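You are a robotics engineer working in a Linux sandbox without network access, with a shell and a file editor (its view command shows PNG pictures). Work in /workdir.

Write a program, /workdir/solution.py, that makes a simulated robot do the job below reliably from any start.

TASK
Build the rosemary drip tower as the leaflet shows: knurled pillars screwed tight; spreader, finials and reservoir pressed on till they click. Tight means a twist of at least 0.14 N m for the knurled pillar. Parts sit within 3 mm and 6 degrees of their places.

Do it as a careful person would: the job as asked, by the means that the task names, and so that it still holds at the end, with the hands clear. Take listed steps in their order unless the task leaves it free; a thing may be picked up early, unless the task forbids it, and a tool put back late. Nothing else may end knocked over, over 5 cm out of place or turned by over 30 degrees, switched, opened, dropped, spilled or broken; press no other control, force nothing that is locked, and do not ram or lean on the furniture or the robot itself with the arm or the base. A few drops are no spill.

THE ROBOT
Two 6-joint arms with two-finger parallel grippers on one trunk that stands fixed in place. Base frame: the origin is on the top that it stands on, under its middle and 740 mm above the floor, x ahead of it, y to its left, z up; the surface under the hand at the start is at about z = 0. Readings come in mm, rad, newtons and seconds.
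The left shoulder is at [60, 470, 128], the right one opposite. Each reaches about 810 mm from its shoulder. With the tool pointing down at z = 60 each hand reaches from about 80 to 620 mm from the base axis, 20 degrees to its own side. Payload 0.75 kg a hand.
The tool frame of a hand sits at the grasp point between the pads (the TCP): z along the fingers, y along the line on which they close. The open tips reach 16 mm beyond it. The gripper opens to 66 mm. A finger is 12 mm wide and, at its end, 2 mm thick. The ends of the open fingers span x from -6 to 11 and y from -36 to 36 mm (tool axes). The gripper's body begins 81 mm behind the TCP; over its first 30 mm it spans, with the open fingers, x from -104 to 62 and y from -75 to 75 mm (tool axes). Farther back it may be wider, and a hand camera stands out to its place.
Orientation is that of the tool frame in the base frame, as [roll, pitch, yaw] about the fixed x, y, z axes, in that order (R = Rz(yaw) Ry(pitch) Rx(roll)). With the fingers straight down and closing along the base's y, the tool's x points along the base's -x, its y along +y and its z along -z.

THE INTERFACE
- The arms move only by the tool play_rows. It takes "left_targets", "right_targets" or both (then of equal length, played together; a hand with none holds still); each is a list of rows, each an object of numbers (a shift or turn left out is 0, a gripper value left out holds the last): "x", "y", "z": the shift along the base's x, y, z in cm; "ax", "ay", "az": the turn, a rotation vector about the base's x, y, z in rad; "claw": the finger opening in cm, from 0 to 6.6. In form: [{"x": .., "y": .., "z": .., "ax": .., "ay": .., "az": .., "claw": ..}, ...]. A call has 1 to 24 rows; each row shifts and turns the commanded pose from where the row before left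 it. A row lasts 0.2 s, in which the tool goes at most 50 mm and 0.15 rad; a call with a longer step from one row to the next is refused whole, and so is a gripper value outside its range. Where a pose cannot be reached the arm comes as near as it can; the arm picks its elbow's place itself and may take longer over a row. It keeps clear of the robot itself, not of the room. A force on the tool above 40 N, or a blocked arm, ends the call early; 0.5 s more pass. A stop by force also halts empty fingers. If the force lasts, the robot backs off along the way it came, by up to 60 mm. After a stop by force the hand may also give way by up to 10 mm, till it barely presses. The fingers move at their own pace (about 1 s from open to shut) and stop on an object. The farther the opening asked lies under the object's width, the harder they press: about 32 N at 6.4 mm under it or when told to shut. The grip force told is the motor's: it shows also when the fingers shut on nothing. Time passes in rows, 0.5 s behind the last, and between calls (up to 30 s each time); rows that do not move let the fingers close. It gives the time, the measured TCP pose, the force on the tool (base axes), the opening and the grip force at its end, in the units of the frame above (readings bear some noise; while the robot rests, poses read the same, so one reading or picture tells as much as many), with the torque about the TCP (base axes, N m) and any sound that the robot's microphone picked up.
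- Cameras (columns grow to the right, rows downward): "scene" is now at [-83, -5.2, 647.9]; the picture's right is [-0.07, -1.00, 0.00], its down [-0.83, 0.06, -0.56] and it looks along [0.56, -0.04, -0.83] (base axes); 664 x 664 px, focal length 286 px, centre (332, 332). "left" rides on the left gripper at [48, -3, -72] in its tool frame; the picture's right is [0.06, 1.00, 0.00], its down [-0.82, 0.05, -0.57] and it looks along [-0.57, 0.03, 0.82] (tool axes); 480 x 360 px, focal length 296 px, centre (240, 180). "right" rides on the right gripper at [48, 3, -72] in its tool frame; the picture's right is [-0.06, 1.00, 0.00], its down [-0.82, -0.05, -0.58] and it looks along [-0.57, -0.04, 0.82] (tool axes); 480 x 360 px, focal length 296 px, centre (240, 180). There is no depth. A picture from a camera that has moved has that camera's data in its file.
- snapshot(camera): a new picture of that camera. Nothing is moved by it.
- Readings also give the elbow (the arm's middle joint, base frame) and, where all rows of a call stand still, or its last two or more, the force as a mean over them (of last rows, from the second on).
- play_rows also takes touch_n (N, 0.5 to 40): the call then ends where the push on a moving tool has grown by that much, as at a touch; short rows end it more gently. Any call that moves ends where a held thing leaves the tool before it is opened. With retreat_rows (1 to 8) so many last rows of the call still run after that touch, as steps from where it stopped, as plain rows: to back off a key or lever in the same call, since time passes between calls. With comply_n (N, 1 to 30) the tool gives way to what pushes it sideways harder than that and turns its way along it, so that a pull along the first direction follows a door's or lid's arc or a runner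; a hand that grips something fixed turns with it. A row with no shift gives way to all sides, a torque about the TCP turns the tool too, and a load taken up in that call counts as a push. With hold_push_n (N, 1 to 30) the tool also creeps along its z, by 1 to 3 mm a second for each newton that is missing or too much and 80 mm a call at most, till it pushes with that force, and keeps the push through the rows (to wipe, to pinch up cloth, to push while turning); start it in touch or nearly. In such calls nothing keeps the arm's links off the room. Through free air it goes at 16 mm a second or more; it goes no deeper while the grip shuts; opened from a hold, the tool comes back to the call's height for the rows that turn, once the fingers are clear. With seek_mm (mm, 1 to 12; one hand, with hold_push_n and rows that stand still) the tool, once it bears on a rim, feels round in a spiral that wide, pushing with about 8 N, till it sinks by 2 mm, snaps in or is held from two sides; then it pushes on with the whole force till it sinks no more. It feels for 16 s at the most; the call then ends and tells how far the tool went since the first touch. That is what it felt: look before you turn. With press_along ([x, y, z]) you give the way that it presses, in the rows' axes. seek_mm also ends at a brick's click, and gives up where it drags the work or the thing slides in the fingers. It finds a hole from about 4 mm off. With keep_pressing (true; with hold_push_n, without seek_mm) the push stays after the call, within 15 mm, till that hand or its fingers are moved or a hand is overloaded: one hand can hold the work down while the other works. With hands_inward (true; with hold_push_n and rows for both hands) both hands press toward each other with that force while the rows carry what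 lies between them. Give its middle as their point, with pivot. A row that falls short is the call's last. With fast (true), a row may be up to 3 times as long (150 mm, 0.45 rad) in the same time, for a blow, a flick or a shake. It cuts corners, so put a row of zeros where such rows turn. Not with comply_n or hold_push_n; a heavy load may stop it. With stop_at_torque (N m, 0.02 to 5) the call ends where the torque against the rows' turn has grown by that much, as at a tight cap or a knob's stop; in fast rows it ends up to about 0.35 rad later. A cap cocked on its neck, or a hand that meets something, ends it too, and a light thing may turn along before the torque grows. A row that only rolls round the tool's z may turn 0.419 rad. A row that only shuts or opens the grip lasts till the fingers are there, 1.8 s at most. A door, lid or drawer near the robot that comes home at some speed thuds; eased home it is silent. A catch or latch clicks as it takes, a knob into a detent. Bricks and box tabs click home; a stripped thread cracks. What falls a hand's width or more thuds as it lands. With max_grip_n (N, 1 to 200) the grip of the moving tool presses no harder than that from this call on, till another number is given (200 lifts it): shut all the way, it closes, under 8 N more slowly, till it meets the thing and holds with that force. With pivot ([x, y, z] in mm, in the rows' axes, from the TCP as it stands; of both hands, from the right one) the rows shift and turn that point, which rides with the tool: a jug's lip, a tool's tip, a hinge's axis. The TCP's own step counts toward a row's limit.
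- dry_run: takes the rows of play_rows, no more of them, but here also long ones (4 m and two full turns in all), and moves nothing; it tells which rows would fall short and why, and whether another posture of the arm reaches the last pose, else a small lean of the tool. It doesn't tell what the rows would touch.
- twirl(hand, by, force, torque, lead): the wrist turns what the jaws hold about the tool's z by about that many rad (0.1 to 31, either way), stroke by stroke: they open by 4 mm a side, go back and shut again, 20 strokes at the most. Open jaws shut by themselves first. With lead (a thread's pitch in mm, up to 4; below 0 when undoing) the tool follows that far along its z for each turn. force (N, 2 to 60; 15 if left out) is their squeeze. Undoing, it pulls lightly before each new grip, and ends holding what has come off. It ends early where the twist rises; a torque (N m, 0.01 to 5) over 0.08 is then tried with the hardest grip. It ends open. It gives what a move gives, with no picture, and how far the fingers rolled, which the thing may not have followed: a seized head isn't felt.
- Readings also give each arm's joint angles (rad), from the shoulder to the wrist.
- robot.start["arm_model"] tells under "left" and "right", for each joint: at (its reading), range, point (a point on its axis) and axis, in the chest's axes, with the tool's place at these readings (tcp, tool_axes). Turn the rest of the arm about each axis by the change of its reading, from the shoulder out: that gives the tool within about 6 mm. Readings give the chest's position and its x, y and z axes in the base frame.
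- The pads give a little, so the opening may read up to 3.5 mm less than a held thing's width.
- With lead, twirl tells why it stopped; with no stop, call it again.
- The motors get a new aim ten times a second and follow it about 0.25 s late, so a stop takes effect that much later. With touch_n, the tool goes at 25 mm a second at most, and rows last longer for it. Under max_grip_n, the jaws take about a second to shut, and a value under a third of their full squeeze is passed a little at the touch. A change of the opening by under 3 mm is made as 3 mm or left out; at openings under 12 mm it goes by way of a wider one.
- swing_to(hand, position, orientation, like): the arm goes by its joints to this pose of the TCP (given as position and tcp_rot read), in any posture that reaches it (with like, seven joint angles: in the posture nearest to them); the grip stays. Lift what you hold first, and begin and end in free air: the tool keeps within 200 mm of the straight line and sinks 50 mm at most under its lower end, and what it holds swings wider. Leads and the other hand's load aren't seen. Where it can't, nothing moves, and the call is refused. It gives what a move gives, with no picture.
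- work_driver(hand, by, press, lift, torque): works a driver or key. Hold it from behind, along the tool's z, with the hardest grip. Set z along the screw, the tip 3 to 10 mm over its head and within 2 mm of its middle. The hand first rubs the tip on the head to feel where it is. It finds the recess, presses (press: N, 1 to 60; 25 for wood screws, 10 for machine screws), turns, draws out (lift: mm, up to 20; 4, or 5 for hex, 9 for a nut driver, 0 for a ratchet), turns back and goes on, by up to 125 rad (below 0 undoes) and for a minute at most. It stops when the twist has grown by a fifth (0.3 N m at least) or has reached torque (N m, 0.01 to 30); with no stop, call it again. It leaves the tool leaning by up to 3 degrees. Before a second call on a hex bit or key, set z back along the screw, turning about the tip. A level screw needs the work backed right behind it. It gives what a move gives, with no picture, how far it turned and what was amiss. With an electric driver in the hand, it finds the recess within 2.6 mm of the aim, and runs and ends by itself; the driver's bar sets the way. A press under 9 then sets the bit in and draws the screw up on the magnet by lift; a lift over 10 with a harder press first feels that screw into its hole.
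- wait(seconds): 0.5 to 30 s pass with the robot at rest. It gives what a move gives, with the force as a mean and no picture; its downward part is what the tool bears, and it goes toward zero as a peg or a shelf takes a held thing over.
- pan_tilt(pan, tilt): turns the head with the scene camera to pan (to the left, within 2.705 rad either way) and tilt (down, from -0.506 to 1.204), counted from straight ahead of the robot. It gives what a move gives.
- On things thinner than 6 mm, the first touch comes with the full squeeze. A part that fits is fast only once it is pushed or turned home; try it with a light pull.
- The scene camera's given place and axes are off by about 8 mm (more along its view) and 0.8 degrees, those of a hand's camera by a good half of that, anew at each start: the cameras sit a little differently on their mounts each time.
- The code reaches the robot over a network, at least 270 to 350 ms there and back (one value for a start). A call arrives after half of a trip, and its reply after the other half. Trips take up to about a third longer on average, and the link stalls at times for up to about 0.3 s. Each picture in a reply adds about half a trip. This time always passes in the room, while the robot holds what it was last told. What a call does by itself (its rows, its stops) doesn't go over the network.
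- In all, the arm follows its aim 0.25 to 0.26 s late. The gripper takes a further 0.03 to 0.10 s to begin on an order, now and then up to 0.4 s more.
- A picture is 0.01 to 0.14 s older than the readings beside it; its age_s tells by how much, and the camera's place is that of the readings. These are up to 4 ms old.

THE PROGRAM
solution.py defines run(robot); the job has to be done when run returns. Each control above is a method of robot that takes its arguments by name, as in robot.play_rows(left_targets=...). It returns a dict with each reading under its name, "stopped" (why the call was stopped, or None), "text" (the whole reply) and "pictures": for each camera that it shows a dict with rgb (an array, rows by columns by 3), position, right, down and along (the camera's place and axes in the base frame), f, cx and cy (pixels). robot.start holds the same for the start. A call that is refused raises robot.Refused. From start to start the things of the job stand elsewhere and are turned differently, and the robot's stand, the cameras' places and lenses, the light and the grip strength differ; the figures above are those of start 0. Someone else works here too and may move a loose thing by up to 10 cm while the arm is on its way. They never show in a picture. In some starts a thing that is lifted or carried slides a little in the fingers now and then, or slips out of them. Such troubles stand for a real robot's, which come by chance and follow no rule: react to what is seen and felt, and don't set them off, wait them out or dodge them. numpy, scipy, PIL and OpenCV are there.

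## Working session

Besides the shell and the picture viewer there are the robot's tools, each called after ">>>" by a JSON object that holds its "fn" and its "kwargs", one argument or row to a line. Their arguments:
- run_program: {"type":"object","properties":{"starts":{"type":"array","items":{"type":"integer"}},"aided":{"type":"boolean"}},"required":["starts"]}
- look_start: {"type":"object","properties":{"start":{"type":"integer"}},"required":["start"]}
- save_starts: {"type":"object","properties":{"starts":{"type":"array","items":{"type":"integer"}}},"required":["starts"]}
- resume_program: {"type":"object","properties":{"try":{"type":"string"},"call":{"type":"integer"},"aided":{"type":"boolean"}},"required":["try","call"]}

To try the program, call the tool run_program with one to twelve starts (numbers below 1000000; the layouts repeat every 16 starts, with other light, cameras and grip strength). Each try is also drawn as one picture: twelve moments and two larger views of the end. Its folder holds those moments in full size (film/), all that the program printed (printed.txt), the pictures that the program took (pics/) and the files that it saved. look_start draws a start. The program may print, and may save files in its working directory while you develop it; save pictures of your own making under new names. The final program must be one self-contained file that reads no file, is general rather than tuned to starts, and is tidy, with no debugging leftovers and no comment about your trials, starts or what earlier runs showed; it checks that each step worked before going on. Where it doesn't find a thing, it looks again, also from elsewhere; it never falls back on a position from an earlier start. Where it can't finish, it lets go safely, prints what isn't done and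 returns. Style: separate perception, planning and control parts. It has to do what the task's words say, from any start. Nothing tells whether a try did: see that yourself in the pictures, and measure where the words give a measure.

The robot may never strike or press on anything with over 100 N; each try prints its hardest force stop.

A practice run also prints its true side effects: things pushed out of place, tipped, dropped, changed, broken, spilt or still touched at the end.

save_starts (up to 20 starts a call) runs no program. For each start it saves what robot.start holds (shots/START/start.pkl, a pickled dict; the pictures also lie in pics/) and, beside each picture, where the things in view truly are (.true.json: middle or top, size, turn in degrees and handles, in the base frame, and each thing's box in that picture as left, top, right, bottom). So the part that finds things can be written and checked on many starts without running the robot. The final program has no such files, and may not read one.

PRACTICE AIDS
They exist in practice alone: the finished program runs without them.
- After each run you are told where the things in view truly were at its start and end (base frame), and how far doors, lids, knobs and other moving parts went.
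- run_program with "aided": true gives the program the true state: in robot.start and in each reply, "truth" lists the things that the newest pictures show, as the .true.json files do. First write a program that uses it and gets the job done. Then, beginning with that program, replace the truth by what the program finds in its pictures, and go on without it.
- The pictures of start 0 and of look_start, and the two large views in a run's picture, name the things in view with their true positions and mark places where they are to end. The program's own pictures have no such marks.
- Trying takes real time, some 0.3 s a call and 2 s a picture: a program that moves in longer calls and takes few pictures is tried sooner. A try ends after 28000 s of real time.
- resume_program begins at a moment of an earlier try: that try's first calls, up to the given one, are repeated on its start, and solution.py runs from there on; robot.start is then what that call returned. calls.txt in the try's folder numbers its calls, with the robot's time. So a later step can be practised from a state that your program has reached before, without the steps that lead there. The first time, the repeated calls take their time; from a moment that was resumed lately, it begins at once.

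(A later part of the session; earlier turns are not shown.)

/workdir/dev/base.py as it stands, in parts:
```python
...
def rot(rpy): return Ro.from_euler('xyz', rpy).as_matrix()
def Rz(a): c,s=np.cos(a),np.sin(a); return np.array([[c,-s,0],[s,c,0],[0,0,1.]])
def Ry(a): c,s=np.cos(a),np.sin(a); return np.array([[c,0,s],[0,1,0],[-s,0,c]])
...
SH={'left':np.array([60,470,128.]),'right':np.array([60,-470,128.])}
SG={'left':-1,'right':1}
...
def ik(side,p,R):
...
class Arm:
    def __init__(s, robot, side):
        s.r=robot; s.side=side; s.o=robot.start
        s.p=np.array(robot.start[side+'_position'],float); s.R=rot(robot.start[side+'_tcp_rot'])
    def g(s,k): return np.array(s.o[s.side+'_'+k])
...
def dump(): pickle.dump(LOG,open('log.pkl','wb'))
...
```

```bash
mkdir -p /workdir/src; cd /workdir; cat > src/a_geometry.py <<'EOF'
"""Builds the rosemary drip tower.

Parts of this file: geometry, the kit's shapes, perception, planning, control, the job.
Lengths are in mm, angles in rad, and poses are 4 x 4 matrices in the base frame.
"""
import itertools

import cv2
import numpy as np
from scipy import ndimage

# ======================================================================================
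# Geometry
# ======================================================================================

UP = np.array([0.0, 0.0, 1.0])
DEG = np.pi / 180


def unit(v):
    return v / np.maximum(np.linalg.norm(v, axis=-1, keepdims=True), 1e-9)


def wrap(angle):
    return (angle + np.pi) % (2 * np.pi) - np.pi


def rotation(vector):
    return cv2.Rodrigues(np.array(vector, float))[0]


def rotation_vector(R):
    skew = np.array([R[2, 1] - R[1, 2], R[0, 2] - R[2, 0], R[1, 0] - R[0, 1]]) / 2
    sine, cosine = np.linalg.norm(skew), (np.trace(R) - 1) / 2
    if cosine < -0.99:
        return cv2.Rodrigues(np.array(R))[0].ravel()
    return skew if sine < 1e-9 else skew * np.arctan2(sine, cosine) / sine


def rot_x(a):
    return rotation([a, 0, 0])


def rot_y(a):
    return rotation([0, a, 0])


def rot_z(a):
    return rotation([0, 0, a])


def turn_between(a, b):
    """The smallest rotation that takes the unit vector a to b."""
    axis = np.cross(a, b)
    return rotation(unit(axis) * np.arctan2(np.linalg.norm(axis), a @ b))


def pose(position=(0, 0, 0), R=None):
    T = np.eye(4)
    T[:3, 3] = position
    if R is not None:
        T[:3, :3] = R
    return T


def inverse(T):
    return pose(-T[:3, :3].T @ T[:3, 3], T[:3, :3].T)


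def apply(T, points):
    return np.asarray(points, float) @ T[:3, :3].T + T[:3, 3]


def shifted(T, shift):
    return pose(T[:3, 3] + shift, T[:3, :3])


def raised(T, height):
    return shifted(T, UP * height)


def nudged(T, step):
    """T shifted by step[:3] and turned about its own origin by step[3:], in the parent's axes."""
    return pose(T[:3, 3] + step[:3], rotation(step[3:]) @ T[:3, :3])


def difference(A, B):
    """The step that nudges B to A."""
    return np.r_[A[:3, 3] - B[:3, 3], rotation_vector(A[:3, :3] @ B[:3, :3].T)]


def tilt_of(T):
    return np.arccos(np.clip(T[2, 2], -1, 1))


def heading_of(v):
    return np.arctan2(v[1], v[0])


def flat_distance(a, b):
    return np.hypot(a[0] - b[0], a[1] - b[1])


class Lathe:
    """A solid of revolution about an upright axis.

    Its outline is a closed list of (radius, height) that runs outward along the bottom first.
    """

    CELL = 0.25

    def __init__(self, paint, outline, at=(0, 0), unseen=()):
        self.paint = paint
        self.at = np.array([*at, 0.0])
        self.outline = np.array(outline, float)
        along = unit(np.roll(self.outline, -1, 0) - self.outline)
        self.normals = np.c_[along[:, 1], -along[:, 0]]
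        self.rims = [i for i, (r, _) in enumerate(outline) if r > 0 and i not in unseen]
        radius, heights = self.outline[:, 0].max(), self.outline[:, 1]
        self.low = self.at + [-radius, -radius, heights.min()]
        self.high = self.at + [radius, radius, heights.max()]
        polygon = np.where(self.outline * [1, np.nan] == 0, -50, self.outline).astype(np.float32)
        self.corner = np.array([0, heights.min() - 2])
        self.field = np.array([[-cv2.pointPolygonTest(polygon, (r, z), True)
                                for z in np.arange(self.corner[1], heights.max() + 2, self.CELL)]
                               for r in np.arange(0, radius + 2, self.CELL)])

    def distance(self, points):
        r = np.hypot(points[..., 0] - self.at[0], points[..., 1] - self.at[1]) / self.CELL
        z = (points[..., 2] - self.corner[1]) / self.CELL
        i, j = np.minimum(r, self.field.shape[0] - 1), np.clip(z, 0, self.field.shape[1] - 1)
        near = self.field[(i + 0.5).astype(int), (j + 0.5).astype(int)]
        beyond = np.hypot(r - i, z - j) * self.CELL
        return np.where(beyond > 0, np.hypot(near - 1.5, beyond) + 1.5, near)

    def edges(self, eye, spacing):
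        """Rows of point, tangent and outward normal (zero on a crease) of the edges that face the eye."""
        eye = eye - self.at
        found = []
        for i in self.rims:
            r, z = self.outline[i]
            angles = np.linspace(0, 2 * np.pi, max(12, int(2 * np.pi * r / spacing)), endpoint=False)
            radial = np.c_[np.cos(angles), np.sin(angles), 0 * angles]
            points = radial * r + UP * z
            faces = [radial * n[0] + UP * n[1] for n in self.normals[[i - 1, i]]]
            found.append(edge_rows(points, np.cross(UP, radial), *faces, eye))
        for a, b, n in zip(self.outline, np.roll(self.outline, -1, 0), self.normals):
            if n[0] < 0.2:
                continue
            cosine = (n[0] * a[0] + n[1] * (a[1] - eye[2])) / (n[0] * np.hypot(*eye[:2]) + 1e-9)
            if abs(cosine) > 0.95:
                continue
            count = int(np.linalg.norm(b - a) / spacing * np.hypot(*unit(eye)[:2])) + 1
            line = a + np.outer((np.arange(count) + 0.5) / count, b - a)
            for angle in heading_of(eye) + np.arccos(cosine) * np.array([-1, 1]):
                plane = np.array([[np.cos(angle), np.sin(angle), 0], UP])
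                found.append(np.c_[line @ plane, np.tile(np.r_[unit(b - a) @ plane, n @ plane], (count, 1))])
        found = np.vstack(found)
        found[:, :3] += self.at
        return found


class Slab:
    """A box with round holes (x, y, radius) through it."""

    def __init__(self, paint, low, high, holes=()):
        self.paint, self.holes = paint, holes
        self.low, self.high = np.array(low, float), np.array(high, float)

    def distance(self, points):
        beyond = np.maximum(self.low - points, points - self.high)
        result = np.linalg.norm(np.maximum(beyond, 0), axis=-1) + np.minimum(beyond.max(-1), 0)
        for x, y, radius in self.holes:
            result = np.maximum(result, radius - np.hypot(points[..., 0] - x, points[..., 1] - y))
        return result

    def edges(self, eye, spacing):
        middle, half, axes = (self.low + self.high) / 2, (self.high - self.low) / 2, np.eye(3)
        found = []
        for k, a, b in itertools.product(range(3), (-1, 1), (-1, 1)):
            count = int(half[k] / spacing) + 1
            steps = (2 * np.arange(count) + 1) / count - 1
            faces = [np.tile(n, (count, 1)) for n in (a * axes[k - 1], b * axes[k - 2])]
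            points = middle + half * (np.outer(steps, axes[k]) + sum(faces))
            found.append(edge_rows(points, np.tile(axes[k], (count, 1)), *faces, eye))
        for x, y, radius in self.holes:
            angles = np.linspace(0, 2 * np.pi, max(20, int(2 * np.pi * radius / spacing)), endpoint=False)
            radial = np.c_[np.cos(angles), np.sin(angles), 0 * angles]
            found.append(np.c_[radial * radius + [x, y, self.high[2]], np.cross(UP, radial), 0 * radial])
        return np.vstack(found)


def edge_rows(points, tangents, face_a, face_b, eye):
    """Keeps those points of an edge between two faces that show as an outline or as a sharp crease."""
    sight = unit(eye - points)
    facing_a, facing_b = (face_a * sight).sum(1), (face_b * sight).sum(1)
    outline = (facing_a > 0) != (facing_b > 0)
    crease = (np.minimum(facing_a, facing_b) > 0.15) & ((face_a * face_b).sum(1) < 0.5)
    return np.c_[points, tangents, (face_a + face_b) * outline[:, None]][outline | crease]


class Shape:
    """A rigid set of solids."""

    def __init__(self, *solids):
        self.solids = solids
        self.low = np.min([s.low for s in solids], 0)
        self.high = np.max([s.high for s in solids], 0)
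        self.middle = (self.low + self.high) / 2
        self.height, self.radius = self.high[2], self.high[0]
        self.reach = np.linalg.norm(self.high - self.middle)
        self.round = all(isinstance(s, Lathe) for s in solids)

    def distance(self, points):
        return np.min([s.distance(points) for s in self.solids], 0)

    def hides(self, points, eye, margin):
        """Tells for each point whether the shape, grown by the margin, lies between it and the eye."""
        hidden = np.zeros(len(points), bool)
        length = np.linalg.norm(eye - points, axis=1)
        rays = (eye - points) / length[:, None] + 1e-9
        for solid in self.solids:
            a, b = (solid.low - margin - points) / rays, (solid.high + margin - points) / rays
            enter = np.maximum(np.minimum(a, b).max(1), 0.3)
            leave = np.minimum(np.maximum(a, b).min(1), length)
            hit = np.flatnonzero((leave > enter) & ~hidden)
            if len(hit):
                steps = np.linspace(enter[hit], leave[hit], 36).T[..., None]
                hidden[hit] = solid.distance(points[hit, None] + steps * rays[hit, None]).min(1) < margin
        return hidden


EOF
cat > src/b_kit.py <<'EOF'
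# ======================================================================================
# The kit's shapes
# ======================================================================================


def rod(paint, radius, bottom, top, bevel=0.0, at=(0, 0)):
    end = [(radius, top - bevel), (radius - bevel, top)] if bevel else [(radius, top)]
    return Lathe(paint, [(0, bottom), (radius, bottom), *end, (0, top)], at)


def tube(paint, inner, outer, bottom, top):
    return Lathe(paint, [(inner, bottom), (outer, bottom), (outer, top), (inner, top)], unseen=[0])


def cup(paint, inner, outer, floor, top):
    return Lathe(paint, [(0, 0), (outer, 0), (outer, top), (inner, top), (inner, floor), (0, floor)], unseen=[4])


def shelf(paint, hole):
    return Shape(Slab(paint, (-85, -28, 0), (85, 28, 8), [(0, 0, hole), (-SPAN, 0, 5.5), (SPAN, 0, 5.5)]))


SPAN = 65.0
SHAPES = {
    "base": Shape(Slab("slate", (-95, -55, 0), (95, 55, 20)), tube("brass", 30.5, 34.5, 20, 24),
                  *[rod("steel", 4, 20, 33, 1, (x, 0)) for x in (-SPAN, SPAN)]),
    "saucer": Shape(cup("green", 25.8, 29, 4, 14)),
    "beaker": Shape(cup("glass", 22, 24.5, 3, 52)),
    "knurled pillar": Shape(Lathe("brass", [(0, 0), (10, 0), (10, 14), (6, 14), (6, 62), (12, 62), (12, 86), (9, 86), (9, 90),
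                                            (4, 90), (4, 109), (3, 110), (0, 110)])),
    "dark shelf": shelf("walnut", 19.5),
    "chamber": Shape(Lathe("glass", [(0, 0), (19, 0), (19, 26), (26, 26), (26, 62), (23, 62), (23, 29), (16, 29), (16, 3), (0, 3)], unseen=[2,6,7,8])),
    "filter": Shape(Lathe("steel", [(0, 0), (15.5, 0), (15.5, 5), (4, 5), (4, 69), (3, 70), (0, 70)])),
    "basket": Shape(tube("leaf", 5, 21.5, 0, 37)),
    "spreader": Shape(tube("steel", 4.5, 17, 0, 10)),
    "plain pillar": Shape(rod("black", 9, 0, 82), rod("brass", 4, 82, 100, 1)),
    "pale shelf": shelf("maple", 8),
    "finial": Shape(Lathe("brass", [(0, 0), (9.5, 0), *[(9.5 * np.cos(a), 12.5 + 9.5 * np.sin(a)) for a in np.arange(6) * 15 * DEG], (0, 22)])),
    "nozzle": Shape(Lathe("brass", [(0, 0), (7, 0), (7, 18), (17.5, 18), (17.5, 28), (7, 28), (7, 46), (6, 47), (0, 47)])),
    "ring": Shape(tube("red", 8, 16, 0, 8)),
    "reservoir": Shape(tube("brass", 8, 16, 0, 12), Lathe("glass", [(8, 12), (28, 12), (28, 60), (25, 60), (25, 15), (8, 15)], unseen=[0,4,5])),
    "lid": Shape(Lathe("walnut", [(6, 0), (24, 0), (24, 7), (28, 7), (28, 15), (6, 15)], unseen=[0])),
    "stopper": Shape(Lathe("blue", [(0, 0), (5, 0), (5, 12), (9, 12), (9, 23.5), (7.5, 25), (0, 25)])),
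}


EOF
cat > dev/off.py <<'EOF'
# offline fitting helpers
import sys,pickle,json; sys.path.insert(0,'/workdir/dev')
exec(open('/workdir/src/a_geometry.py').read()); exec(open('/workdir/src/b_kit.py').read())
np.set_printoptions(precision=2,suppress=True,linewidth=170)
class Pic:
    def __init__(s,P):
        R=np.array([P['right'],P['down'],P['along']]).T; u,_,v=np.linalg.svd(R)
        s.T=pose(P['position'],u@v); s.f=P['f']; s.c=np.array([P['cx']-.5,P['cy']-.5]); s.rgb=P['rgb']
        s.img=cv2.GaussianBlur(np.log(P['rgb'].astype(np.float32)+25),(0,0),0.6)
        dark=(cv2.GaussianBlur(P['rgb'],(0,0),1.5).max(2)<58)&(cv2.GaussianBlur(P['rgb'].astype('f4'),(0,0),2)@np.array([1,0,-1.])>-3)
        dark=cv2.morphologyEx(dark.astype('u1'),cv2.MORPH_OPEN,np.ones((7,7)))
        lab,n=ndimage.label(dark); keep=set(lab[-1])|set(lab[150:,0])|set(lab[150:,-1]); keep.discard(0)
        s.mask=cv2.dilate(np.isin(lab,list(keep)).astype('u1'),np.ones((17,17)))>0
    def proj(s,X): return X[...,:2]/X[...,2:]*s.f+s.c
def edges(shape,T,pic,others=(),px=3):
    eye=inverse(T)[:3,3]; sp=px*np.linalg.norm(eye-shape.middle)/pic.f
    E=np.vstack([s.edges(eye,sp) for s in shape.solids]); E=E[~shape.hides(E[:,:3],eye,-0.25)]
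    X=apply(T,E[:,:3]); ok=X[:,2]>20
    for sh,To in others:
        Ti=inverse(To); ok&=~sh.hides(apply(Ti,X),Ti[:3,3],0.5)
    E=E[ok];X=X[ok]
    u=pic.proj(X); t=unit(pic.proj(X+E[:,3:6]@T[:3,:3].T*.01)-u); n=np.c_[t[:,1],-t[:,0]]
    h,w=pic.mask.shape; ok=(u>4).all(1)&(u<[w-5,h-5]).all(1)
    ok[ok]=~pic.mask[u[ok,1].astype(int),u[ok,0].astype(int)]
    return E[ok],X[ok],u[ok],n[ok]
def profile(pic,u,n,R):
    k=np.arange(-R-.5,R+.51,.5); t=np.c_[-n[:,1],n[:,0]]; v=0
    for a in (-1,0,1):
        p=(u[:,None]+a*t[:,None]+k[None,:,None]*n[:,None]).astype('f4'); v=v+cv2.remap(pic.img,p[...,0],p[...,1],cv2.INTER_CUBIC,borderMode=cv2.BORDER_REPLICATE)/3
    return k[1:-1],np.linalg.norm(v[:,2:]-v[:,:-2],axis=2)
def measure(pic,u,n,R):
    k,g=profile(pic,u,n,R+.5)
    pk=(g[:,1:-1]>=g[:,:-2])&(g[:,1:-1]>g[:,2:]); sc=pk*g[:,1:-1]*np.exp(-.5*(k[1:-1]/(R*.6))**2); j=sc.argmax(1)+1; i=np.arange(len(u))
    a,b,c=g[i,j-1],g[i,j],g[i,j+1]; d=k[j]+.25*(a-c)/np.minimum(a-2*b+c,-1e-6)
    w=np.clip((b-.03)/.08,0,1)*(sc.max(1)>0)
    return np.where(w>0,d,0),w
def search(shape,T,pic,R=30):
    E,X,u,n=edges(shape,T,pic,px=4)
    if len(u)<10: return T,0
    im=cv2.GaussianBlur(pic.img,(0,0),1.2); gx=cv2.Sobel(im,-1,1,0)/8; gy=cv2.Sobel(im,-1,0,1)/8
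    a,b,c=(gx*gx).sum(2),(gx*gy).sum(2),(gy*gy).sum(2); m=a+c+.04**2
    F=np.pad(np.dstack([(a-c)/m,2*b/m]),((R,R),(R,R),(0,0))); S=0
    for (x,y),(p,q) in zip(np.round(u).astype(int),n): S=S+F[y:y+2*R+1,x:x+2*R+1]@np.array([p*p-q*q,2*p*q],'f4')
    y,x=np.unravel_index(S.argmax(),S.shape); z=X[:,2].mean()
    return shifted(T,np.array([x-R,y-R,0])*z/pic.f),S.max()/len(u)
def rows(pic,X,n):
    return np.c_[n,-(n*X[:,:2]).sum(1)/X[:,2]]*pic.f/X[:,2:]
def fit(shape,T,pic,prior=(20,20,20,.1,.1,.1),others=(),sched=(8,6,4,3,2,2,1.5,1.5)):
    T0=T; P=np.diag(1/np.array(prior)**2.)
    for R in sched:
        E,X,u,n=edges(shape,T,pic,others)
        if len(u)<10: return T,0,9,P
        d,w=measure(pic,u,n,R); G=rows(pic,X,n); J=np.c_[G,np.cross(X-T[:3,3],G)]; x=np.zeros(6)
        for it in range(4):
            r=d-J@x; W=w/(1+(r/(R*.3))**2)**2; H=J.T@(J*W[:,None])+P; x=np.linalg.solve(H,J.T@(W*d)-P@difference(T,T0))
        T=nudged(T,x)
    r=d-J@x
    return T,(w*(abs(r)<.8)).mean(),np.sqrt((W*r*r).sum()/W.sum()),H
def draw(pic,items,sc=4,pad=10,size=None):
    U=np.vstack([edges(sh,T,pic)[2] for sh,T in items])
    lo=np.maximum(U.min(0)-pad,0).astype(int); hi=(U.max(0)+pad).astype(int)
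    im=pic.rgb[lo[1]:hi[1],lo[0]:hi[0],::-1]
    if size: sc=size/max(im.shape[:2])
    im=cv2.resize(im,None,fx=sc,fy=sc,interpolation=cv2.INTER_CUBIC)
    for p in (U-lo+.5)*sc-.5: cv2.circle(im,(int(p[0]*8),int(p[1]*8)),7,(255,0,255),-1,cv2.LINE_AA,3)
    return im[::-1,::-1].copy()
def mont(ims,cols,out='/tmp/m.jpg'):
    h=max(i.shape[0] for i in ims); w=max(i.shape[1] for i in ims)
    M=np.zeros(((len(ims)+cols-1)//cols*h,cols*w,3),np.uint8)
    for k,i in enumerate(ims): M[k//cols*h:k//cols*h+i.shape[0],k%cols*w:k%cols*w+i.shape[1]]=i
    cv2.imwrite(out,M)
EOF
cat > dev/a2.py <<'EOF'
from off import *
L=pickle.load(open('runs/004_start0/log.pkl','rb')); B=pose([237,-35,0],rot_z(91*DEG)); ims=[]
for e in L:
    if not e['tag'].startswith(('cal1','step0')): continue
    p=Pic(e['pic']); T=inverse(p.T)@B; T,s=search(SHAPES['base'],T,p,40); T,q,rms,H=fit(SHAPES['base'],T,p)
    d=difference(B@inverse(T),p.T); print(e['side'],e['tag'],'%.2f %.2f %.2f'%(s,q,rms),d[:3],d[3:]/DEG)
    if e['tag'] in('step0',): ims.append(draw(p,[(SHAPES['base'],T)],size=750))
mont(ims,2)
EOF
python3 dev/a2.py
```

```text
right cal1 0.76 0.63 0.26 [-11.29  -3.77   6.27] [ 1.23 -1.84 -0.72]
right cal10 0.76 0.74 0.22 [-13.41  -7.13   3.9 ] [ 1.77 -2.06 -0.74]
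right cal11 0.77 0.75 0.23 [  2.77 -10.08   3.04] [ 0.73  0.78 -0.5 ]
right cal12 0.80 0.82 0.22 [ 5.69 -7.9   6.09] [ 1.3   1.05 -0.66]
right cal13 0.70 0.77 0.23 [ -8.27 -10.74   5.35] [ 1.94 -0.95  0.01]
right cal14 0.79 0.53 0.25 [ 2.64  3.89 11.45] [-0.57  0.85  0.56]
right cal15 0.77 0.82 0.22 [-10.71   8.75   5.19] [-0.18 -2.76 -0.86]
right cal16 0.79 0.60 0.25 [-0.63 -3.4   8.45] [0.44 0.27 0.28]
right cal17 0.77 0.80 0.21 [-5.54 -9.24  5.38] [ 2.58 -0.22 -0.25]
right cal18 0.80 0.83 0.23 [5.14 2.55 9.21] [ 0.27  0.96 -0.44]
right cal19 0.80 0.76 0.24 [ 1.39 -7.3   3.85] [ 1.35 -0.12 -0.84]
right step0 0.71 0.70 0.24 [-9.39 -5.32  4.75] [ 2.34 -1.54  0.18]
left cal1 0.65 0.86 0.22 [-6.84  3.72 -5.19] [-2.53  2.37  2.44]
left cal10 0.64 0.87 0.27 [-6.6   5.36 -9.94] [-2.63  2.15  2.55]
left cal11 0.63 0.66 0.28 [-3.73  3.3  -9.49] [-1.77  3.11  2.74]
left cal12 0.68 0.87 0.27 [  1.03  10.38 -14.31] [-2.73  3.69  1.92]
left cal13 0.68 0.84 0.24 [-3.38  7.38 -8.29] [-2.59  2.66  1.68]
left cal14 0.61 0.85 0.22 [-7.77  0.85 -7.83] [-2.85  2.29  3.28]
left cal15 0.62 0.81 0.23 [-4.32  5.93 -8.94] [-2.51  3.15  2.54]
left cal16 0.70 0.64 0.27 [ 0.88  1.14 -4.92] [-1.64  3.11  2.33]
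left cal17 0.74 0.72 0.23 [  3.2    5.37 -11.6 ] [-1.97  4.4   2.25]
left cal18 0.64 0.83 0.24 [-8.1  -2.26 -6.56] [-1.96  1.28  2.91]
left cal19 0.63 0.81 0.23 [-4.39  6.02 -7.68] [-2.51  2.91  2.67]
left step0 0.65 0.74 0.27 [ -7.11   2.67 -10.18] [-2.58  1.54  2.88]
```

View /tmp/m.jpg

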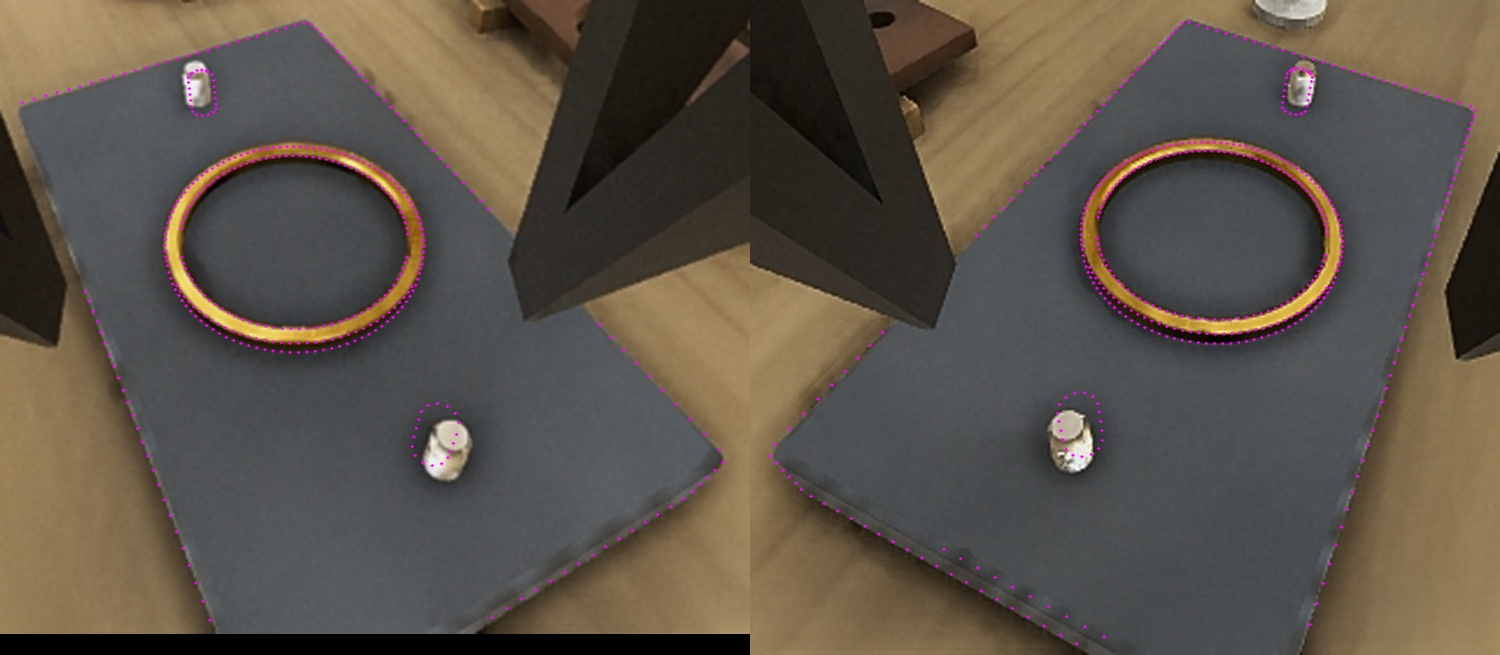

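```bash
cd /workdir; python3 - <<'EOF'
s=open('src/a_geometry.py').read()
old=s[s.index("        polygon = np.where("):s.index("    def distance(self, points):\n        r =")]
new='''        self.floor = heights.min() - 2

    @functools.cached_property
    def field(self):
        """The signed distance from the outline on a grid of radius and height."""
        grid = np.meshgrid(np.arange(0, self.high[0] - self.at[0] + 2, self.CELL),
                           np.arange(self.floor, self.high[2] + 2, self.CELL), indexing="ij")
        cells = np.stack(grid, -1) + 1e-4
        nearest, inside = np.full(grid[0].shape, np.inf), np.zeros(grid[0].shape, bool)
        for a, b in zip(self.outline, np.roll(self.outline, -1, 0)):
            if a[0] or b[0]:
                share = np.clip((cells - a) @ (b - a) / ((b - a) @ (b - a)), 0, 1)
                nearest = np.minimum(nearest, np.linalg.norm(cells - a - share[..., None] * (b - a), axis=-1))
            if a[1] != b[1]:
                share = (cells[..., 1] - a[1]) / (b[1] - a[1])
                inside ^= (share > 0) & (share < 1) & (a[0] + share * (b[0] - a[0]) > cells[..., 0])
        return np.where(inside, -nearest, nearest)

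'''
s=s.replace(old,new).replace("self.corner[1]","self.floor").replace("import itertools","import functools\nimport itertools")
open('src/a_geometry.py','w').write(s)
EOF
cat >> dev/off.py <<'EOF'
from scipy.spatial import cKDTree
def dims(build,x0,views,its=4,sig=2.,R=2.5,prior=(20,20,20,.1,.1,.1),fixed=()):
    """views: list of [pic,T,others]; build(**x)->Shape"""
    names=[k for k in x0 if k not in fixed]; x=dict(x0); n=len(names)
    T0=[v[1] for v in views]; P=np.diag(1/np.array(prior)**2.)
    for it in range(its):
        sh=build(**x); pert=[build(**{**x,k:x[k]+.05}) for k in names]
        H=np.eye(n)/sig**2; g=-np.array([x[k]-x0[k] for k in names])/sig**2
        for v,t0 in zip(views,T0):
            pic,T=v[:2]; oth=v[2] if len(v)>2 else ()
            T,q,rms,_=fit(sh,pose(T[:3,3],t0[:3,:3]) if prior[3]<.01 else T,pic,prior,oth,sched=(4,3,2,2)); v[1]=T
            E,X,u,nn=edges(sh,T,pic,oth,px=2)
            if len(u)<10: continue
            Ri=R*(1.6 if it<its/2 else 1)
            d,w=measure(pic,u,nn,Ri); G=rows(pic,X,nn); J=np.c_[G,np.cross(X-T[:3,3],G)]; W=w/(1+(d/(Ri*.4))**2)**2
            eye=inverse(T)[:3,3]; D=[]
            for s2 in [sh]+pert:
                E2=np.vstack([s.edges(eye,.1) for s in s2.solids]); j=cKDTree(np.c_[E2[:,:3],E2[:,3:6]*2]).query(np.c_[E[:,:3],E[:,3:6]*2])[1]
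                dd=E2[j,:3]-E[:,:3]; dd[np.linalg.norm(dd,axis=1)>.4]=0
                D.append((G*(dd@T[:3,:3].T)).sum(1)/.05)
            D=(np.array(D[1:])-D[0]).T
            A=J.T@(J*W[:,None])+P; Bm=J.T@(D*W[:,None]); K=np.linalg.solve(A,Bm)
            H+=D.T@(D*W[:,None])-Bm.T@K; g+=D.T@(W*d)-K.T@(J.T@(W*d))
        dx=np.linalg.solve(H,g)
        for k,d_ in zip(names,dx): x[k]+=d_
    print(' '.join(f'{k}={x[k]:.2f}({s:.2f})' for k,s in zip(names,np.sqrt(np.diag(np.linalg.inv(H))))))
    return x,build(**x)
EOF
sed -i 's/SPAN = 65.0/SPAN = 70.0/' src/b_kit.py
cat > dev/a2.py <<'EOF'
from off import *
V=[]
for run,B in (('004_start0',pose([237,-35,0],rot_z(91*DEG))),('004_start10',pose([227,-2,0],rot_z(-68*DEG)))):
  for e in pickle.load(open(f'runs/{run}/log.pkl','rb'))[::2]:
    if not e['tag'].startswith(('cal','step0')): continue
    p=Pic(e['pic']); T=inverse(p.T)@B; T,s=search(SHAPES['base'],T,p,40); T,q,rms,H=fit(SHAPES['base'],T,p); V.append([p,T])
for e in pickle.load(open('runs/003_start0/log.pkl','rb')):
    if e['tag'].startswith(('base','stud')):
        p=Pic(e['pic']); T=inverse(p.T)@pose([237,-35,0],rot_z(91*DEG)); T,s=search(SHAPES['base'],T,p,40); T,q,rms,H=fit(SHAPES['base'],T,p); V.append([p,T])
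def b(l,w,bot,ri,ro,rh,sr,sh,sp,bev): return Shape(Slab("slate", (-l, -w, bot), (l, w, 20)), tube("brass", ri, ro, 20, rh),*[rod("steel", sr, 20, sh, bev, (x, 0)) for x in (-sp, sp)])
dims(b,dict(l=95,w=55,bot=0,ri=30.5,ro=34.5,rh=24,sr=4,sh=33,sp=70,bev=1),V,fixed=['l'])
EOF
time python3 dev/a2.py
```

```text
w=54.54(0.03) bot=0.22(0.07) ri=30.42(0.02) ro=34.06(0.02) rh=24.07(0.03) sr=3.84(0.03) sh=33.95(0.35) sp=68.87(0.04) bev=1.85(0.38)
real	0m33.741s
user	0m31.711s
sys	0m0.840s
```

```bash
cd /workdir; python3 - <<'EOF'
s=open('dev/off.py').read()
s=s.replace("np.log(P['rgb'].astype(np.float32)+25)","P['rgb'].astype(np.float32)/110")
s=s.replace("def proj(s,X): return X[...,:2]/X[...,2:]*s.f+s.c","k1=0\n    def proj(s,X):\n        a=X[...,:2]/X[...,2:]; return a*(1+s.k1*np.minimum((a*a).sum(-1,keepdims=True),1.2))*s.f+s.c")
open('dev/off.py','w').write(s)
EOF
sed -i 's/SPAN = 70.0/SPAN = 68.0/' src/b_kit.py
sed -i '$d' dev/a2.py; cat >> dev/a2.py <<'EOF'
x,sh=dims(b,dict(l=94.5,w=54.5,bot=0,ri=30,ro=34,rh=24,sr=4,sh=33,sp=68,bev=1),V,fixed=['sp'])
for k in (-.02,-.01,0,.01,.02):
    Pic.k1=k; r=np.array([fit(sh,T,p,sched=(3,2,2,1.5))[1:3] for p,T in V]); print(k,r.mean(0)*100)
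Pic.k1=0
mont([draw(p,[(sh,T)],size=750) for p,T in V[-4:-2]],2)
EOF
time python3 dev/a2.py
```

```text
l=93.91(0.06) w=53.90(0.04) bot=0.58(0.08) ri=30.18(0.02) ro=33.65(0.02) rh=24.37(0.03) sr=3.69(0.03) sh=33.86(0.37) bev=1.71(0.40)
-0.02 [83.09 22.65]
-0.01 [82.99 22.72]
0 [82.81 22.8 ]
0.01 [82.45 22.86]
0.02 [82.22 22.91]
real	0m41.055s
user	0m38.803s
sys	0m1.089s
```

View /tmp/m.jpg

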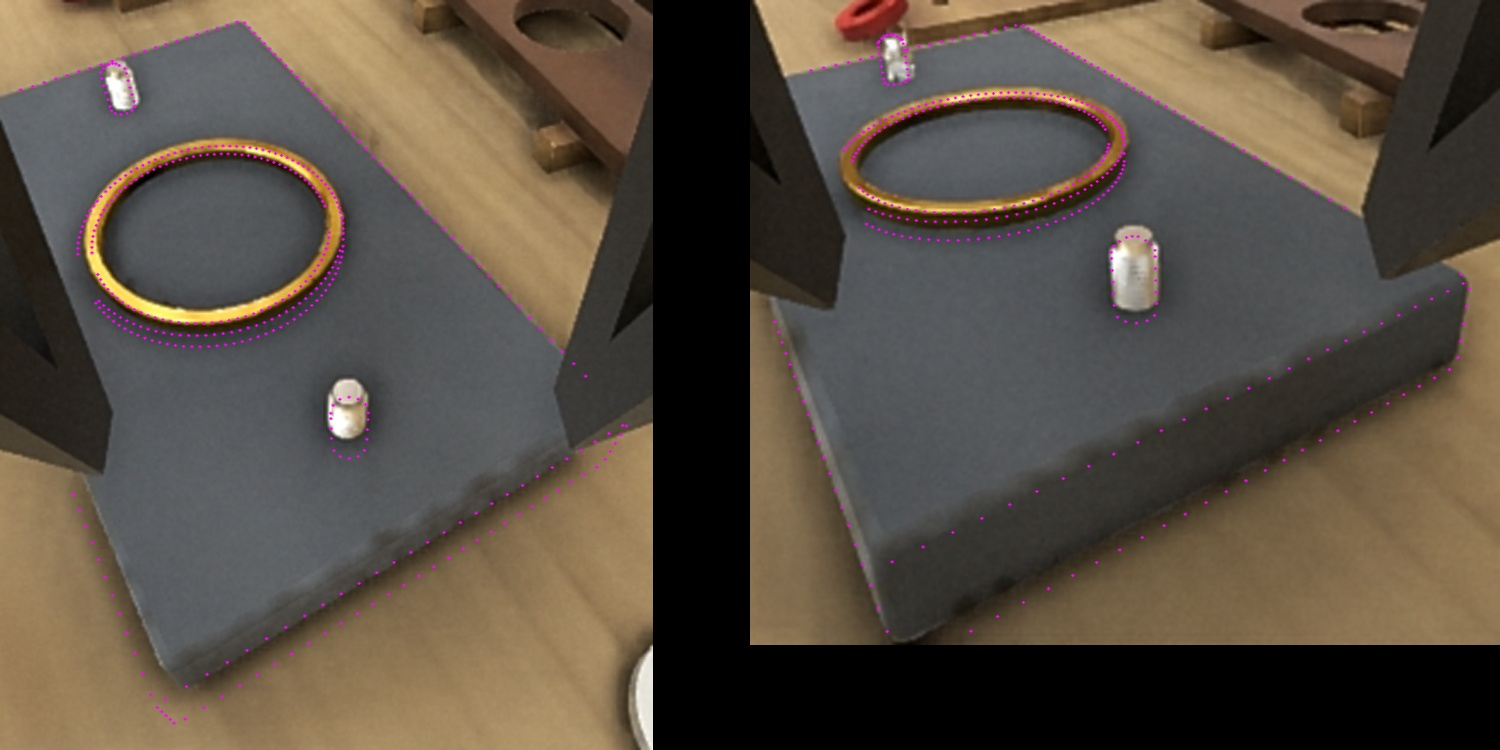

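```bash
cd /workdir; cat > dev/a3.py <<'EOF'
from off import *
sh=Shape(Slab("slate", (-93.9, -53.9, .5), (93.9, 53.9, 20)), tube("brass", 30.2, 33.65, 20, 24.4),*[rod("steel", 3.8, 20, 33.8, 1.5, (x, 0)) for x in (-68, 68)])
rng=np.random.default_rng(0); out={}
for run,B in (('004_start0',pose([237,-35,0],rot_z(91*DEG))),('004_start10',pose([227,-2,0],rot_z(-68*DEG)))):
  out[run]=[]; last=None
  for e in pickle.load(open(f'runs/{run}/log.pkl','rb')):
    if not e['tag'].startswith(('cal','step')): continue
    p=Pic(e['pic']); T=inverse(p.T)@B; T,s=search(sh,T,p,40); best=fit(sh,T,p)
    if e['tag'].startswith('step') and e['tag']!='step0':
        c=fit(sh,search(sh,last,p,15)[0],p,sched=(3,2,2,1.5,1.5)); best=max(best,c,key=lambda c:c[1])
    for k in range(4):
        c=fit(sh,nudged(best[0],rng.normal(size=6)*[.7,.7,2,.015,.015,.01]),p,sched=(5,3,2,2,1.5,1.5)); best=max(best,c,key=lambda c:c[1])
    last=best[0]
    out[run].append(dict(tag=e['tag'],side=e['side'],T=best[0],q=best[1],H=best[3],read=e['read'],cam=p.T,B=B,cmd=e['cmd']))
pickle.dump(out,open('/tmp/cal.pkl','wb'))
EOF
time python3 dev/a3.py
cat > dev/a4.py <<'EOF'
from off import *
import base as kb
from scipy.optimize import least_squares
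D=pickle.load(open('/tmp/cal.pkl','rb'))
def axes(side,q):
    s=kb.SG[side]; o=[]; p=kb.SH[side]; R=np.eye(3); o.append((p,s*R[:,2])); R=kb.Rz(s*q[0]); o.append((p,R[:,1])); R=R@kb.Ry(q[1]); e=p+R@kb.UP; o.append((e,R[:,1]))
    R=R@kb.Ry(q[3]); w=e+R[:,2]*300; o.append((w,s*R[:,2])); R=R@kb.Rz(s*q[4]); o.append((w,R[:,1])); R=R@kb.Ry(q[5]); o.append((w,s*R[:,2])); R=R@kb.Rz(s*q[6])
    ms=[(1,.8,p+(e-p)*.7),(2,.75,e+(w-e)*.6),(4,.15,w+R[:,2]*45),(5,.75,w+R@[-12,0,85])]
    tau=[sum(m*np.cross(c-o[j][0],[0,0,-9.81])@o[j][1]/1000 for k,m,c in ms if k>=j) for j in range(6)]
    return o,np.array(tau)
def prep(E):
    for e in E:
        s=e['side']; r=e['read']; e['tool']=pose(r[s+'_position'],kb.rot(r[s+'_tcp_rot'])); q=np.array(r[s+'_joint angles']); e['qq']=q[kb.IDX]
        o,e['tau']=axes(s,q); c=e['cam'][:3,3]; e['J']=np.array([np.r_[np.cross(a,c-p),a] for p,a in o]).T
        e['lag']=(kb.ik(s,*e['cmd'])-q)[kb.IDX]
        e['y']=difference(e['B']@inverse(e['T']),e['cam'])
def sk(v): return np.cross(np.eye(3),v)
def rigid(R,arm): return np.block([[R,-sk(arm)@R],[0*R,R]])
def basis(e,use):
    c=e['cam'][:3,3]; B=[(rigid(e['tool'][:3,:3],np.zeros(3)),[5]*3+[.05]*3),(rigid(np.eye(3),c-e['B'][:3,3])[:,[0,1,5]],[.4,.4,.005])]
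    if 'off' in use: B.append((e['J'],[.03]*6))
    if 'grav' in use: B.append(((e['J']*e['tau'])[:,1:],[.01,.02,.05,.05,.1]))
    if 'sign' in use: B.append(((e['J']*np.tanh(e['tau']/.03))[:,1:],[.02]*5))
    if 'gain' in use: B.append((e['J']*(e['qq']-[1,.5,1,0,1.5,0]),[.02]*6))
    if 'lag' in use: B.append((e['J']*np.tanh((e['lag']-e['ml'])/.003),[.01]*6))
    if 'mount' in use: B.append((rigid(np.eye(3),c-kb.SH[e['side']])[:,:5],[3,3,3,.01,.01]))
    return np.hstack([b[0] for b in B]),np.concatenate([b[1] for b in B])
if __name__=='__main__':
 for use in ([],['off'],['off','grav'],['off','sign'],['off','gain'],['off','lag'],['off','grav','sign'],['off','grav','sign','lag'],['off','grav','sign','lag','gain','mount']):
  print(use)
  for run in D:
    for side in ('right','left'):
        E=[e for e in D[run] if e['side']==side and e['q']>.7 and (e['tag'][0]=='c' or e['tag']=='step0')]; prep(E); ml=np.mean([e['lag'] for e in E],0)
        A=[];y=[]
        for e in E:
            e['ml']=ml; b,sg=basis(e,use); M=np.diag([2,2,2,300,300,300])@rigid(np.eye(3),e['B'][:3,3]-e['cam'][:3,3]); A.append(M@b); y.append(M@e['y'])
        A=np.vstack(A); y=np.concatenate(y); x=np.linalg.solve(A.T@A+np.diag(1/sg**2),A.T@y); r=(y-A@x).reshape(-1,6)/[2,2,2,300*DEG,300*DEG,300*DEG]
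        print('  ',side,len(E),r.std(0),(x[9:]*1000).round(0) if len(use) in(3,4) else '',np.r_[x[:3],x[3:6]*1000].round(1) if len(use)==4 else '')
EOF
python3 dev/a4.py
```

```text
[]
   right 27 [1.47 1.62 2.66 0.56 0.67 0.45]  
   left 25 [3.56 2.69 3.28 1.18 0.76 0.74]  
   right 27 [1.35 0.96 1.32 0.36 0.67 0.26]  
   left 27 [2.09 2.16 2.69 1.02 0.69 0.45]  
['off']
   right 27 [0.51 0.5  0.81 0.26 0.51 0.27]  
   left 25 [0.4  0.38 0.4  0.23 0.38 0.23]  
   right 27 [0.42 0.64 0.65 0.2  0.48 0.21]  
   left 27 [0.48 1.37 1.57 0.81 0.55 0.23]  
['off', 'grav']
   right 27 [0.53 0.57 0.69 0.26 0.51 0.17]  
   left 25 [0.36 0.42 0.43 0.22 0.34 0.2 ]  
   right 27 [0.43 0.49 0.62 0.21 0.42 0.15]  
   left 27 [0.51 1.41 1.52 0.8  0.54 0.2 ]  
['off', 'sign']
   right 27 [0.56 0.5  0.79 0.25 0.5  0.17]  
   left 25 [0.35 0.43 0.4  0.23 0.37 0.2 ]  
   right 27 [0.45 0.53 0.66 0.2  0.45 0.14]  
   left 27 [0.66 1.25 1.59 0.79 0.55 0.19]  
['off', 'gain']
   right 27 [0.53 0.62 0.72 0.27 0.5  0.24]  
   left 25 [0.34 0.39 0.4  0.22 0.35 0.17]  
   right 27 [0.48 0.52 0.63 0.22 0.43 0.18]  
   left 27 [0.47 1.32 1.55 0.8  0.52 0.23]  
['off', 'lag']
   right 27 [0.52 0.54 0.77 0.26 0.5  0.26]  
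   left 25 [0.4  0.37 0.4  0.23 0.38 0.23]  
   right 27 [0.44 0.6  0.64 0.2  0.47 0.21]  
   left 27 [0.56 1.37 1.48 0.81 0.54 0.22]  
['off', 'grav', 'sign']
   right 27 [0.5  0.55 0.73 0.25 0.51 0.17] [ 13.  -8.   4. -11. -23.   2.   1.   0.   2.  11. -76.  -4.   2.  -0.  -1.  -3.] 
   left 25 [0.36 0.42 0.42 0.22 0.34 0.2 ] [-16.  -8.  11.  48. -16.  10.   0.   1.  -8. -12. -13.  -4.   5.   0.  -1.  -4.] 
   right 27 [0.42 0.49 0.61 0.21 0.42 0.15] [  -6.    8.    1.   -2.   12.   23.   -1.   -1.  -18.    2. -103.    4.    0.    0.   -1.   -3.] 
   left 27 [0.66 1.24 1.57 0.78 0.55 0.2 ] [ -6.  -4.  -4.  24. -13. -17.   0.   4. -11.   2. -56.  -2.  -2.   1.  -3.  -1.] 
['off', 'grav', 'sign', 'lag']
   right 27 [0.48 0.56 0.71 0.24 0.51 0.16] [ 13.  -8.   3. -12. -25.   2.   1.   1.  -1.  11. -83.  -3.   1.   0.  -2.  -3.  -0.   0.   1.   1.   1.  -0.] [  5.2   2.8  -3.4 -11.1 -19.5  17. ]
   left 25 [0.37 0.39 0.42 0.22 0.34 0.2 ] [-16.  -8.  13.  48. -16.   8.   0.   0.  -8. -13. -14.  -3.   6.   0.  -0.  -5.  -0.   0.   0.   0.   1.  -1.] [  0.3  -4.1  10.3   6.9 -16.8 -19.9]
   right 27 [0.43 0.45 0.61 0.21 0.42 0.15] [ -6.   8.   3.  -2.  12.  23.  -1.  -2. -22.   0. -99.   4.   1.   0.  -1.  -3.   0.   0.   0.  -1.  -1.   0.] [-1.7  4.3  2.7 -0.7  2.  37.1]
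   left 27 [0.72 1.24 1.48 0.78 0.54 0.19] [ -5.  -4.  -2.  23. -15. -27.   0.   3. -13.   0. -27.  -2.  -1.   1.  -3.  -2.   1.   1.   1.  -0.   2.   1.] [ 0.2  0.6  4.7 -3.8 -0.5 57.9]
['off', 'grav', 'sign', 'lag', 'gain', 'mount']
   right 27 [0.39 0.43 0.61 0.24 0.45 0.14]  
   left 25 [0.35 0.38 0.32 0.18 0.29 0.15]  
   right 27 [0.4  0.41 0.59 0.21 0.4  0.12]  
   left 27 [0.61 1.18 1.51 0.77 0.49 0.17]  
real	0m59.241s
user	0m55.510s
sys	0m2.581s
```

```bash
cd /workdir
cat > dev/a5.py <<'EOF'
from a4 import *
use=['off','grav']
X={}
for side in ('right','left'):
    E=[e for e in D['004_start0'] if e['side']==side and e['q']>.7 and (e['tag'][0]=='c')]; prep(E); A=[];y=[]
    for e in E:
        b,sg=basis(e,use); M=np.diag([2,2,2,200,200,200])@rigid(np.eye(3),e['B'][:3,3]-e['cam'][:3,3]); A.append(M@b); y.append(M@e['y'])
    A=np.vstack(A); y=np.concatenate(y); X[side]=np.linalg.solve(A.T@A+np.diag(1/sg**2),A.T@y); X[side][6:9]=0
P={}
for e in pickle.load(open('runs/003_start0/log.pkl','rb'))[:-1]:
    p=Pic(e['pic']); e['cam']=p.T; e['B']=e['T']=np.eye(4); prep([e]); p.T=nudged(p.T,basis(e,use)[0]@X[e['side']]); P[e['tag']]=p
pickle.dump(P,open('/tmp/parts.pkl','wb'))
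EOF
python3 dev/a5.py
cat > dev/a6.py <<'EOF'
from off import *
P=pickle.load(open('/tmp/parts.pkl','rb'))
W=dict(saucer=('saucer',69,-165,0),lid=('lid',217,-426,0),beaker=('beaker',308,-307,0),filter=('filter',272,-185,0),reserv=('reservoir',345,-195,0),chamber=('chamber',565,-304,0),
 nozzle=('nozzle',451,-316,22),stopper=('stopper',451,-376,28),finial=('finial',102,93,0),spreader=('spreader',172,288,0),basket=('basket',340,311,8),knurled=('knurled pillar',440,286,8),plain=('plain pillar',361,148,8))
PR=(10,10,4,.003,.003,.003)
def views(k,sh=None):
    n,*p=W[k]; sh=sh or SHAPES[n]; V=[]
    for i in '01':
        pic=P[k+i]
        if k=='plain': pic.mask[:,150:330]=0
        T=inverse(pic.T)@pose(p); T,s=search(sh,T,pic,50 if k in('reserv','spreader') else 12); T,q,rms,H=fit(sh,T,pic,PR,sched=(5,4,3,2,2)); V.append([pic,T])
    return V
if __name__=='__main__':
    ims=[]
    for k in W:
        V=views(k); print(k,[(p.T@T)[:3,3]-W[k][1:] for p,T in V])
        if k not in('lid',): ims.append(draw(V[1][0],[(SHAPES[W[k][0]],V[1][1])],size=380,pad=5))
    mont(ims,4)
EOF
python3 dev/a6.py
```

```text
saucer [array([ 1.93, -2.18, -4.99]), array([ 2.45, -0.07, -4.76])]
lid [array([ 1.02,  1.89, -2.26]), array([ 3.1 ,  2.58, -3.14])]
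beaker [array([ 0.79,  2.71, -3.27]), array([ 3.88,  4.8 , -2.56])]
filter [array([0.78, 0.41, 2.55]), array([-0.06, -0.58,  1.36])]
reserv [array([14.93, -6.13,  0.24]), array([ 11.35, -10.24,  -4.03])]
chamber [array([ 0.97,  5.25, -1.4 ]), array([-0.31,  4.57, -0.86])]
nozzle [array([ 1.37,  3.98, -1.15]), array([ 0.45,  3.76, -0.93])]
stopper [array([ 1.26,  4.39, -2.13]), array([ 3.49,  5.22, -2.54])]
finial [array([-0.2 ,  0.44, -0.32]), array([-0.07, -2.84, -1.38])]
spreader [array([0.28, 0.34, 3.38]), array([ 3.84,  2.  , -4.98])]
basket [array([-2.15, -1.15, -2.95]), array([ 0.35, -2.82, -1.99])]
knurled [array([-1.2 , -1.23, -1.88]), array([-1.08, -2.  , -0.49])]
plain [array([ 0.46, -1.29, -3.91]), array([ 1.38, -3.24, -2.59])]
```

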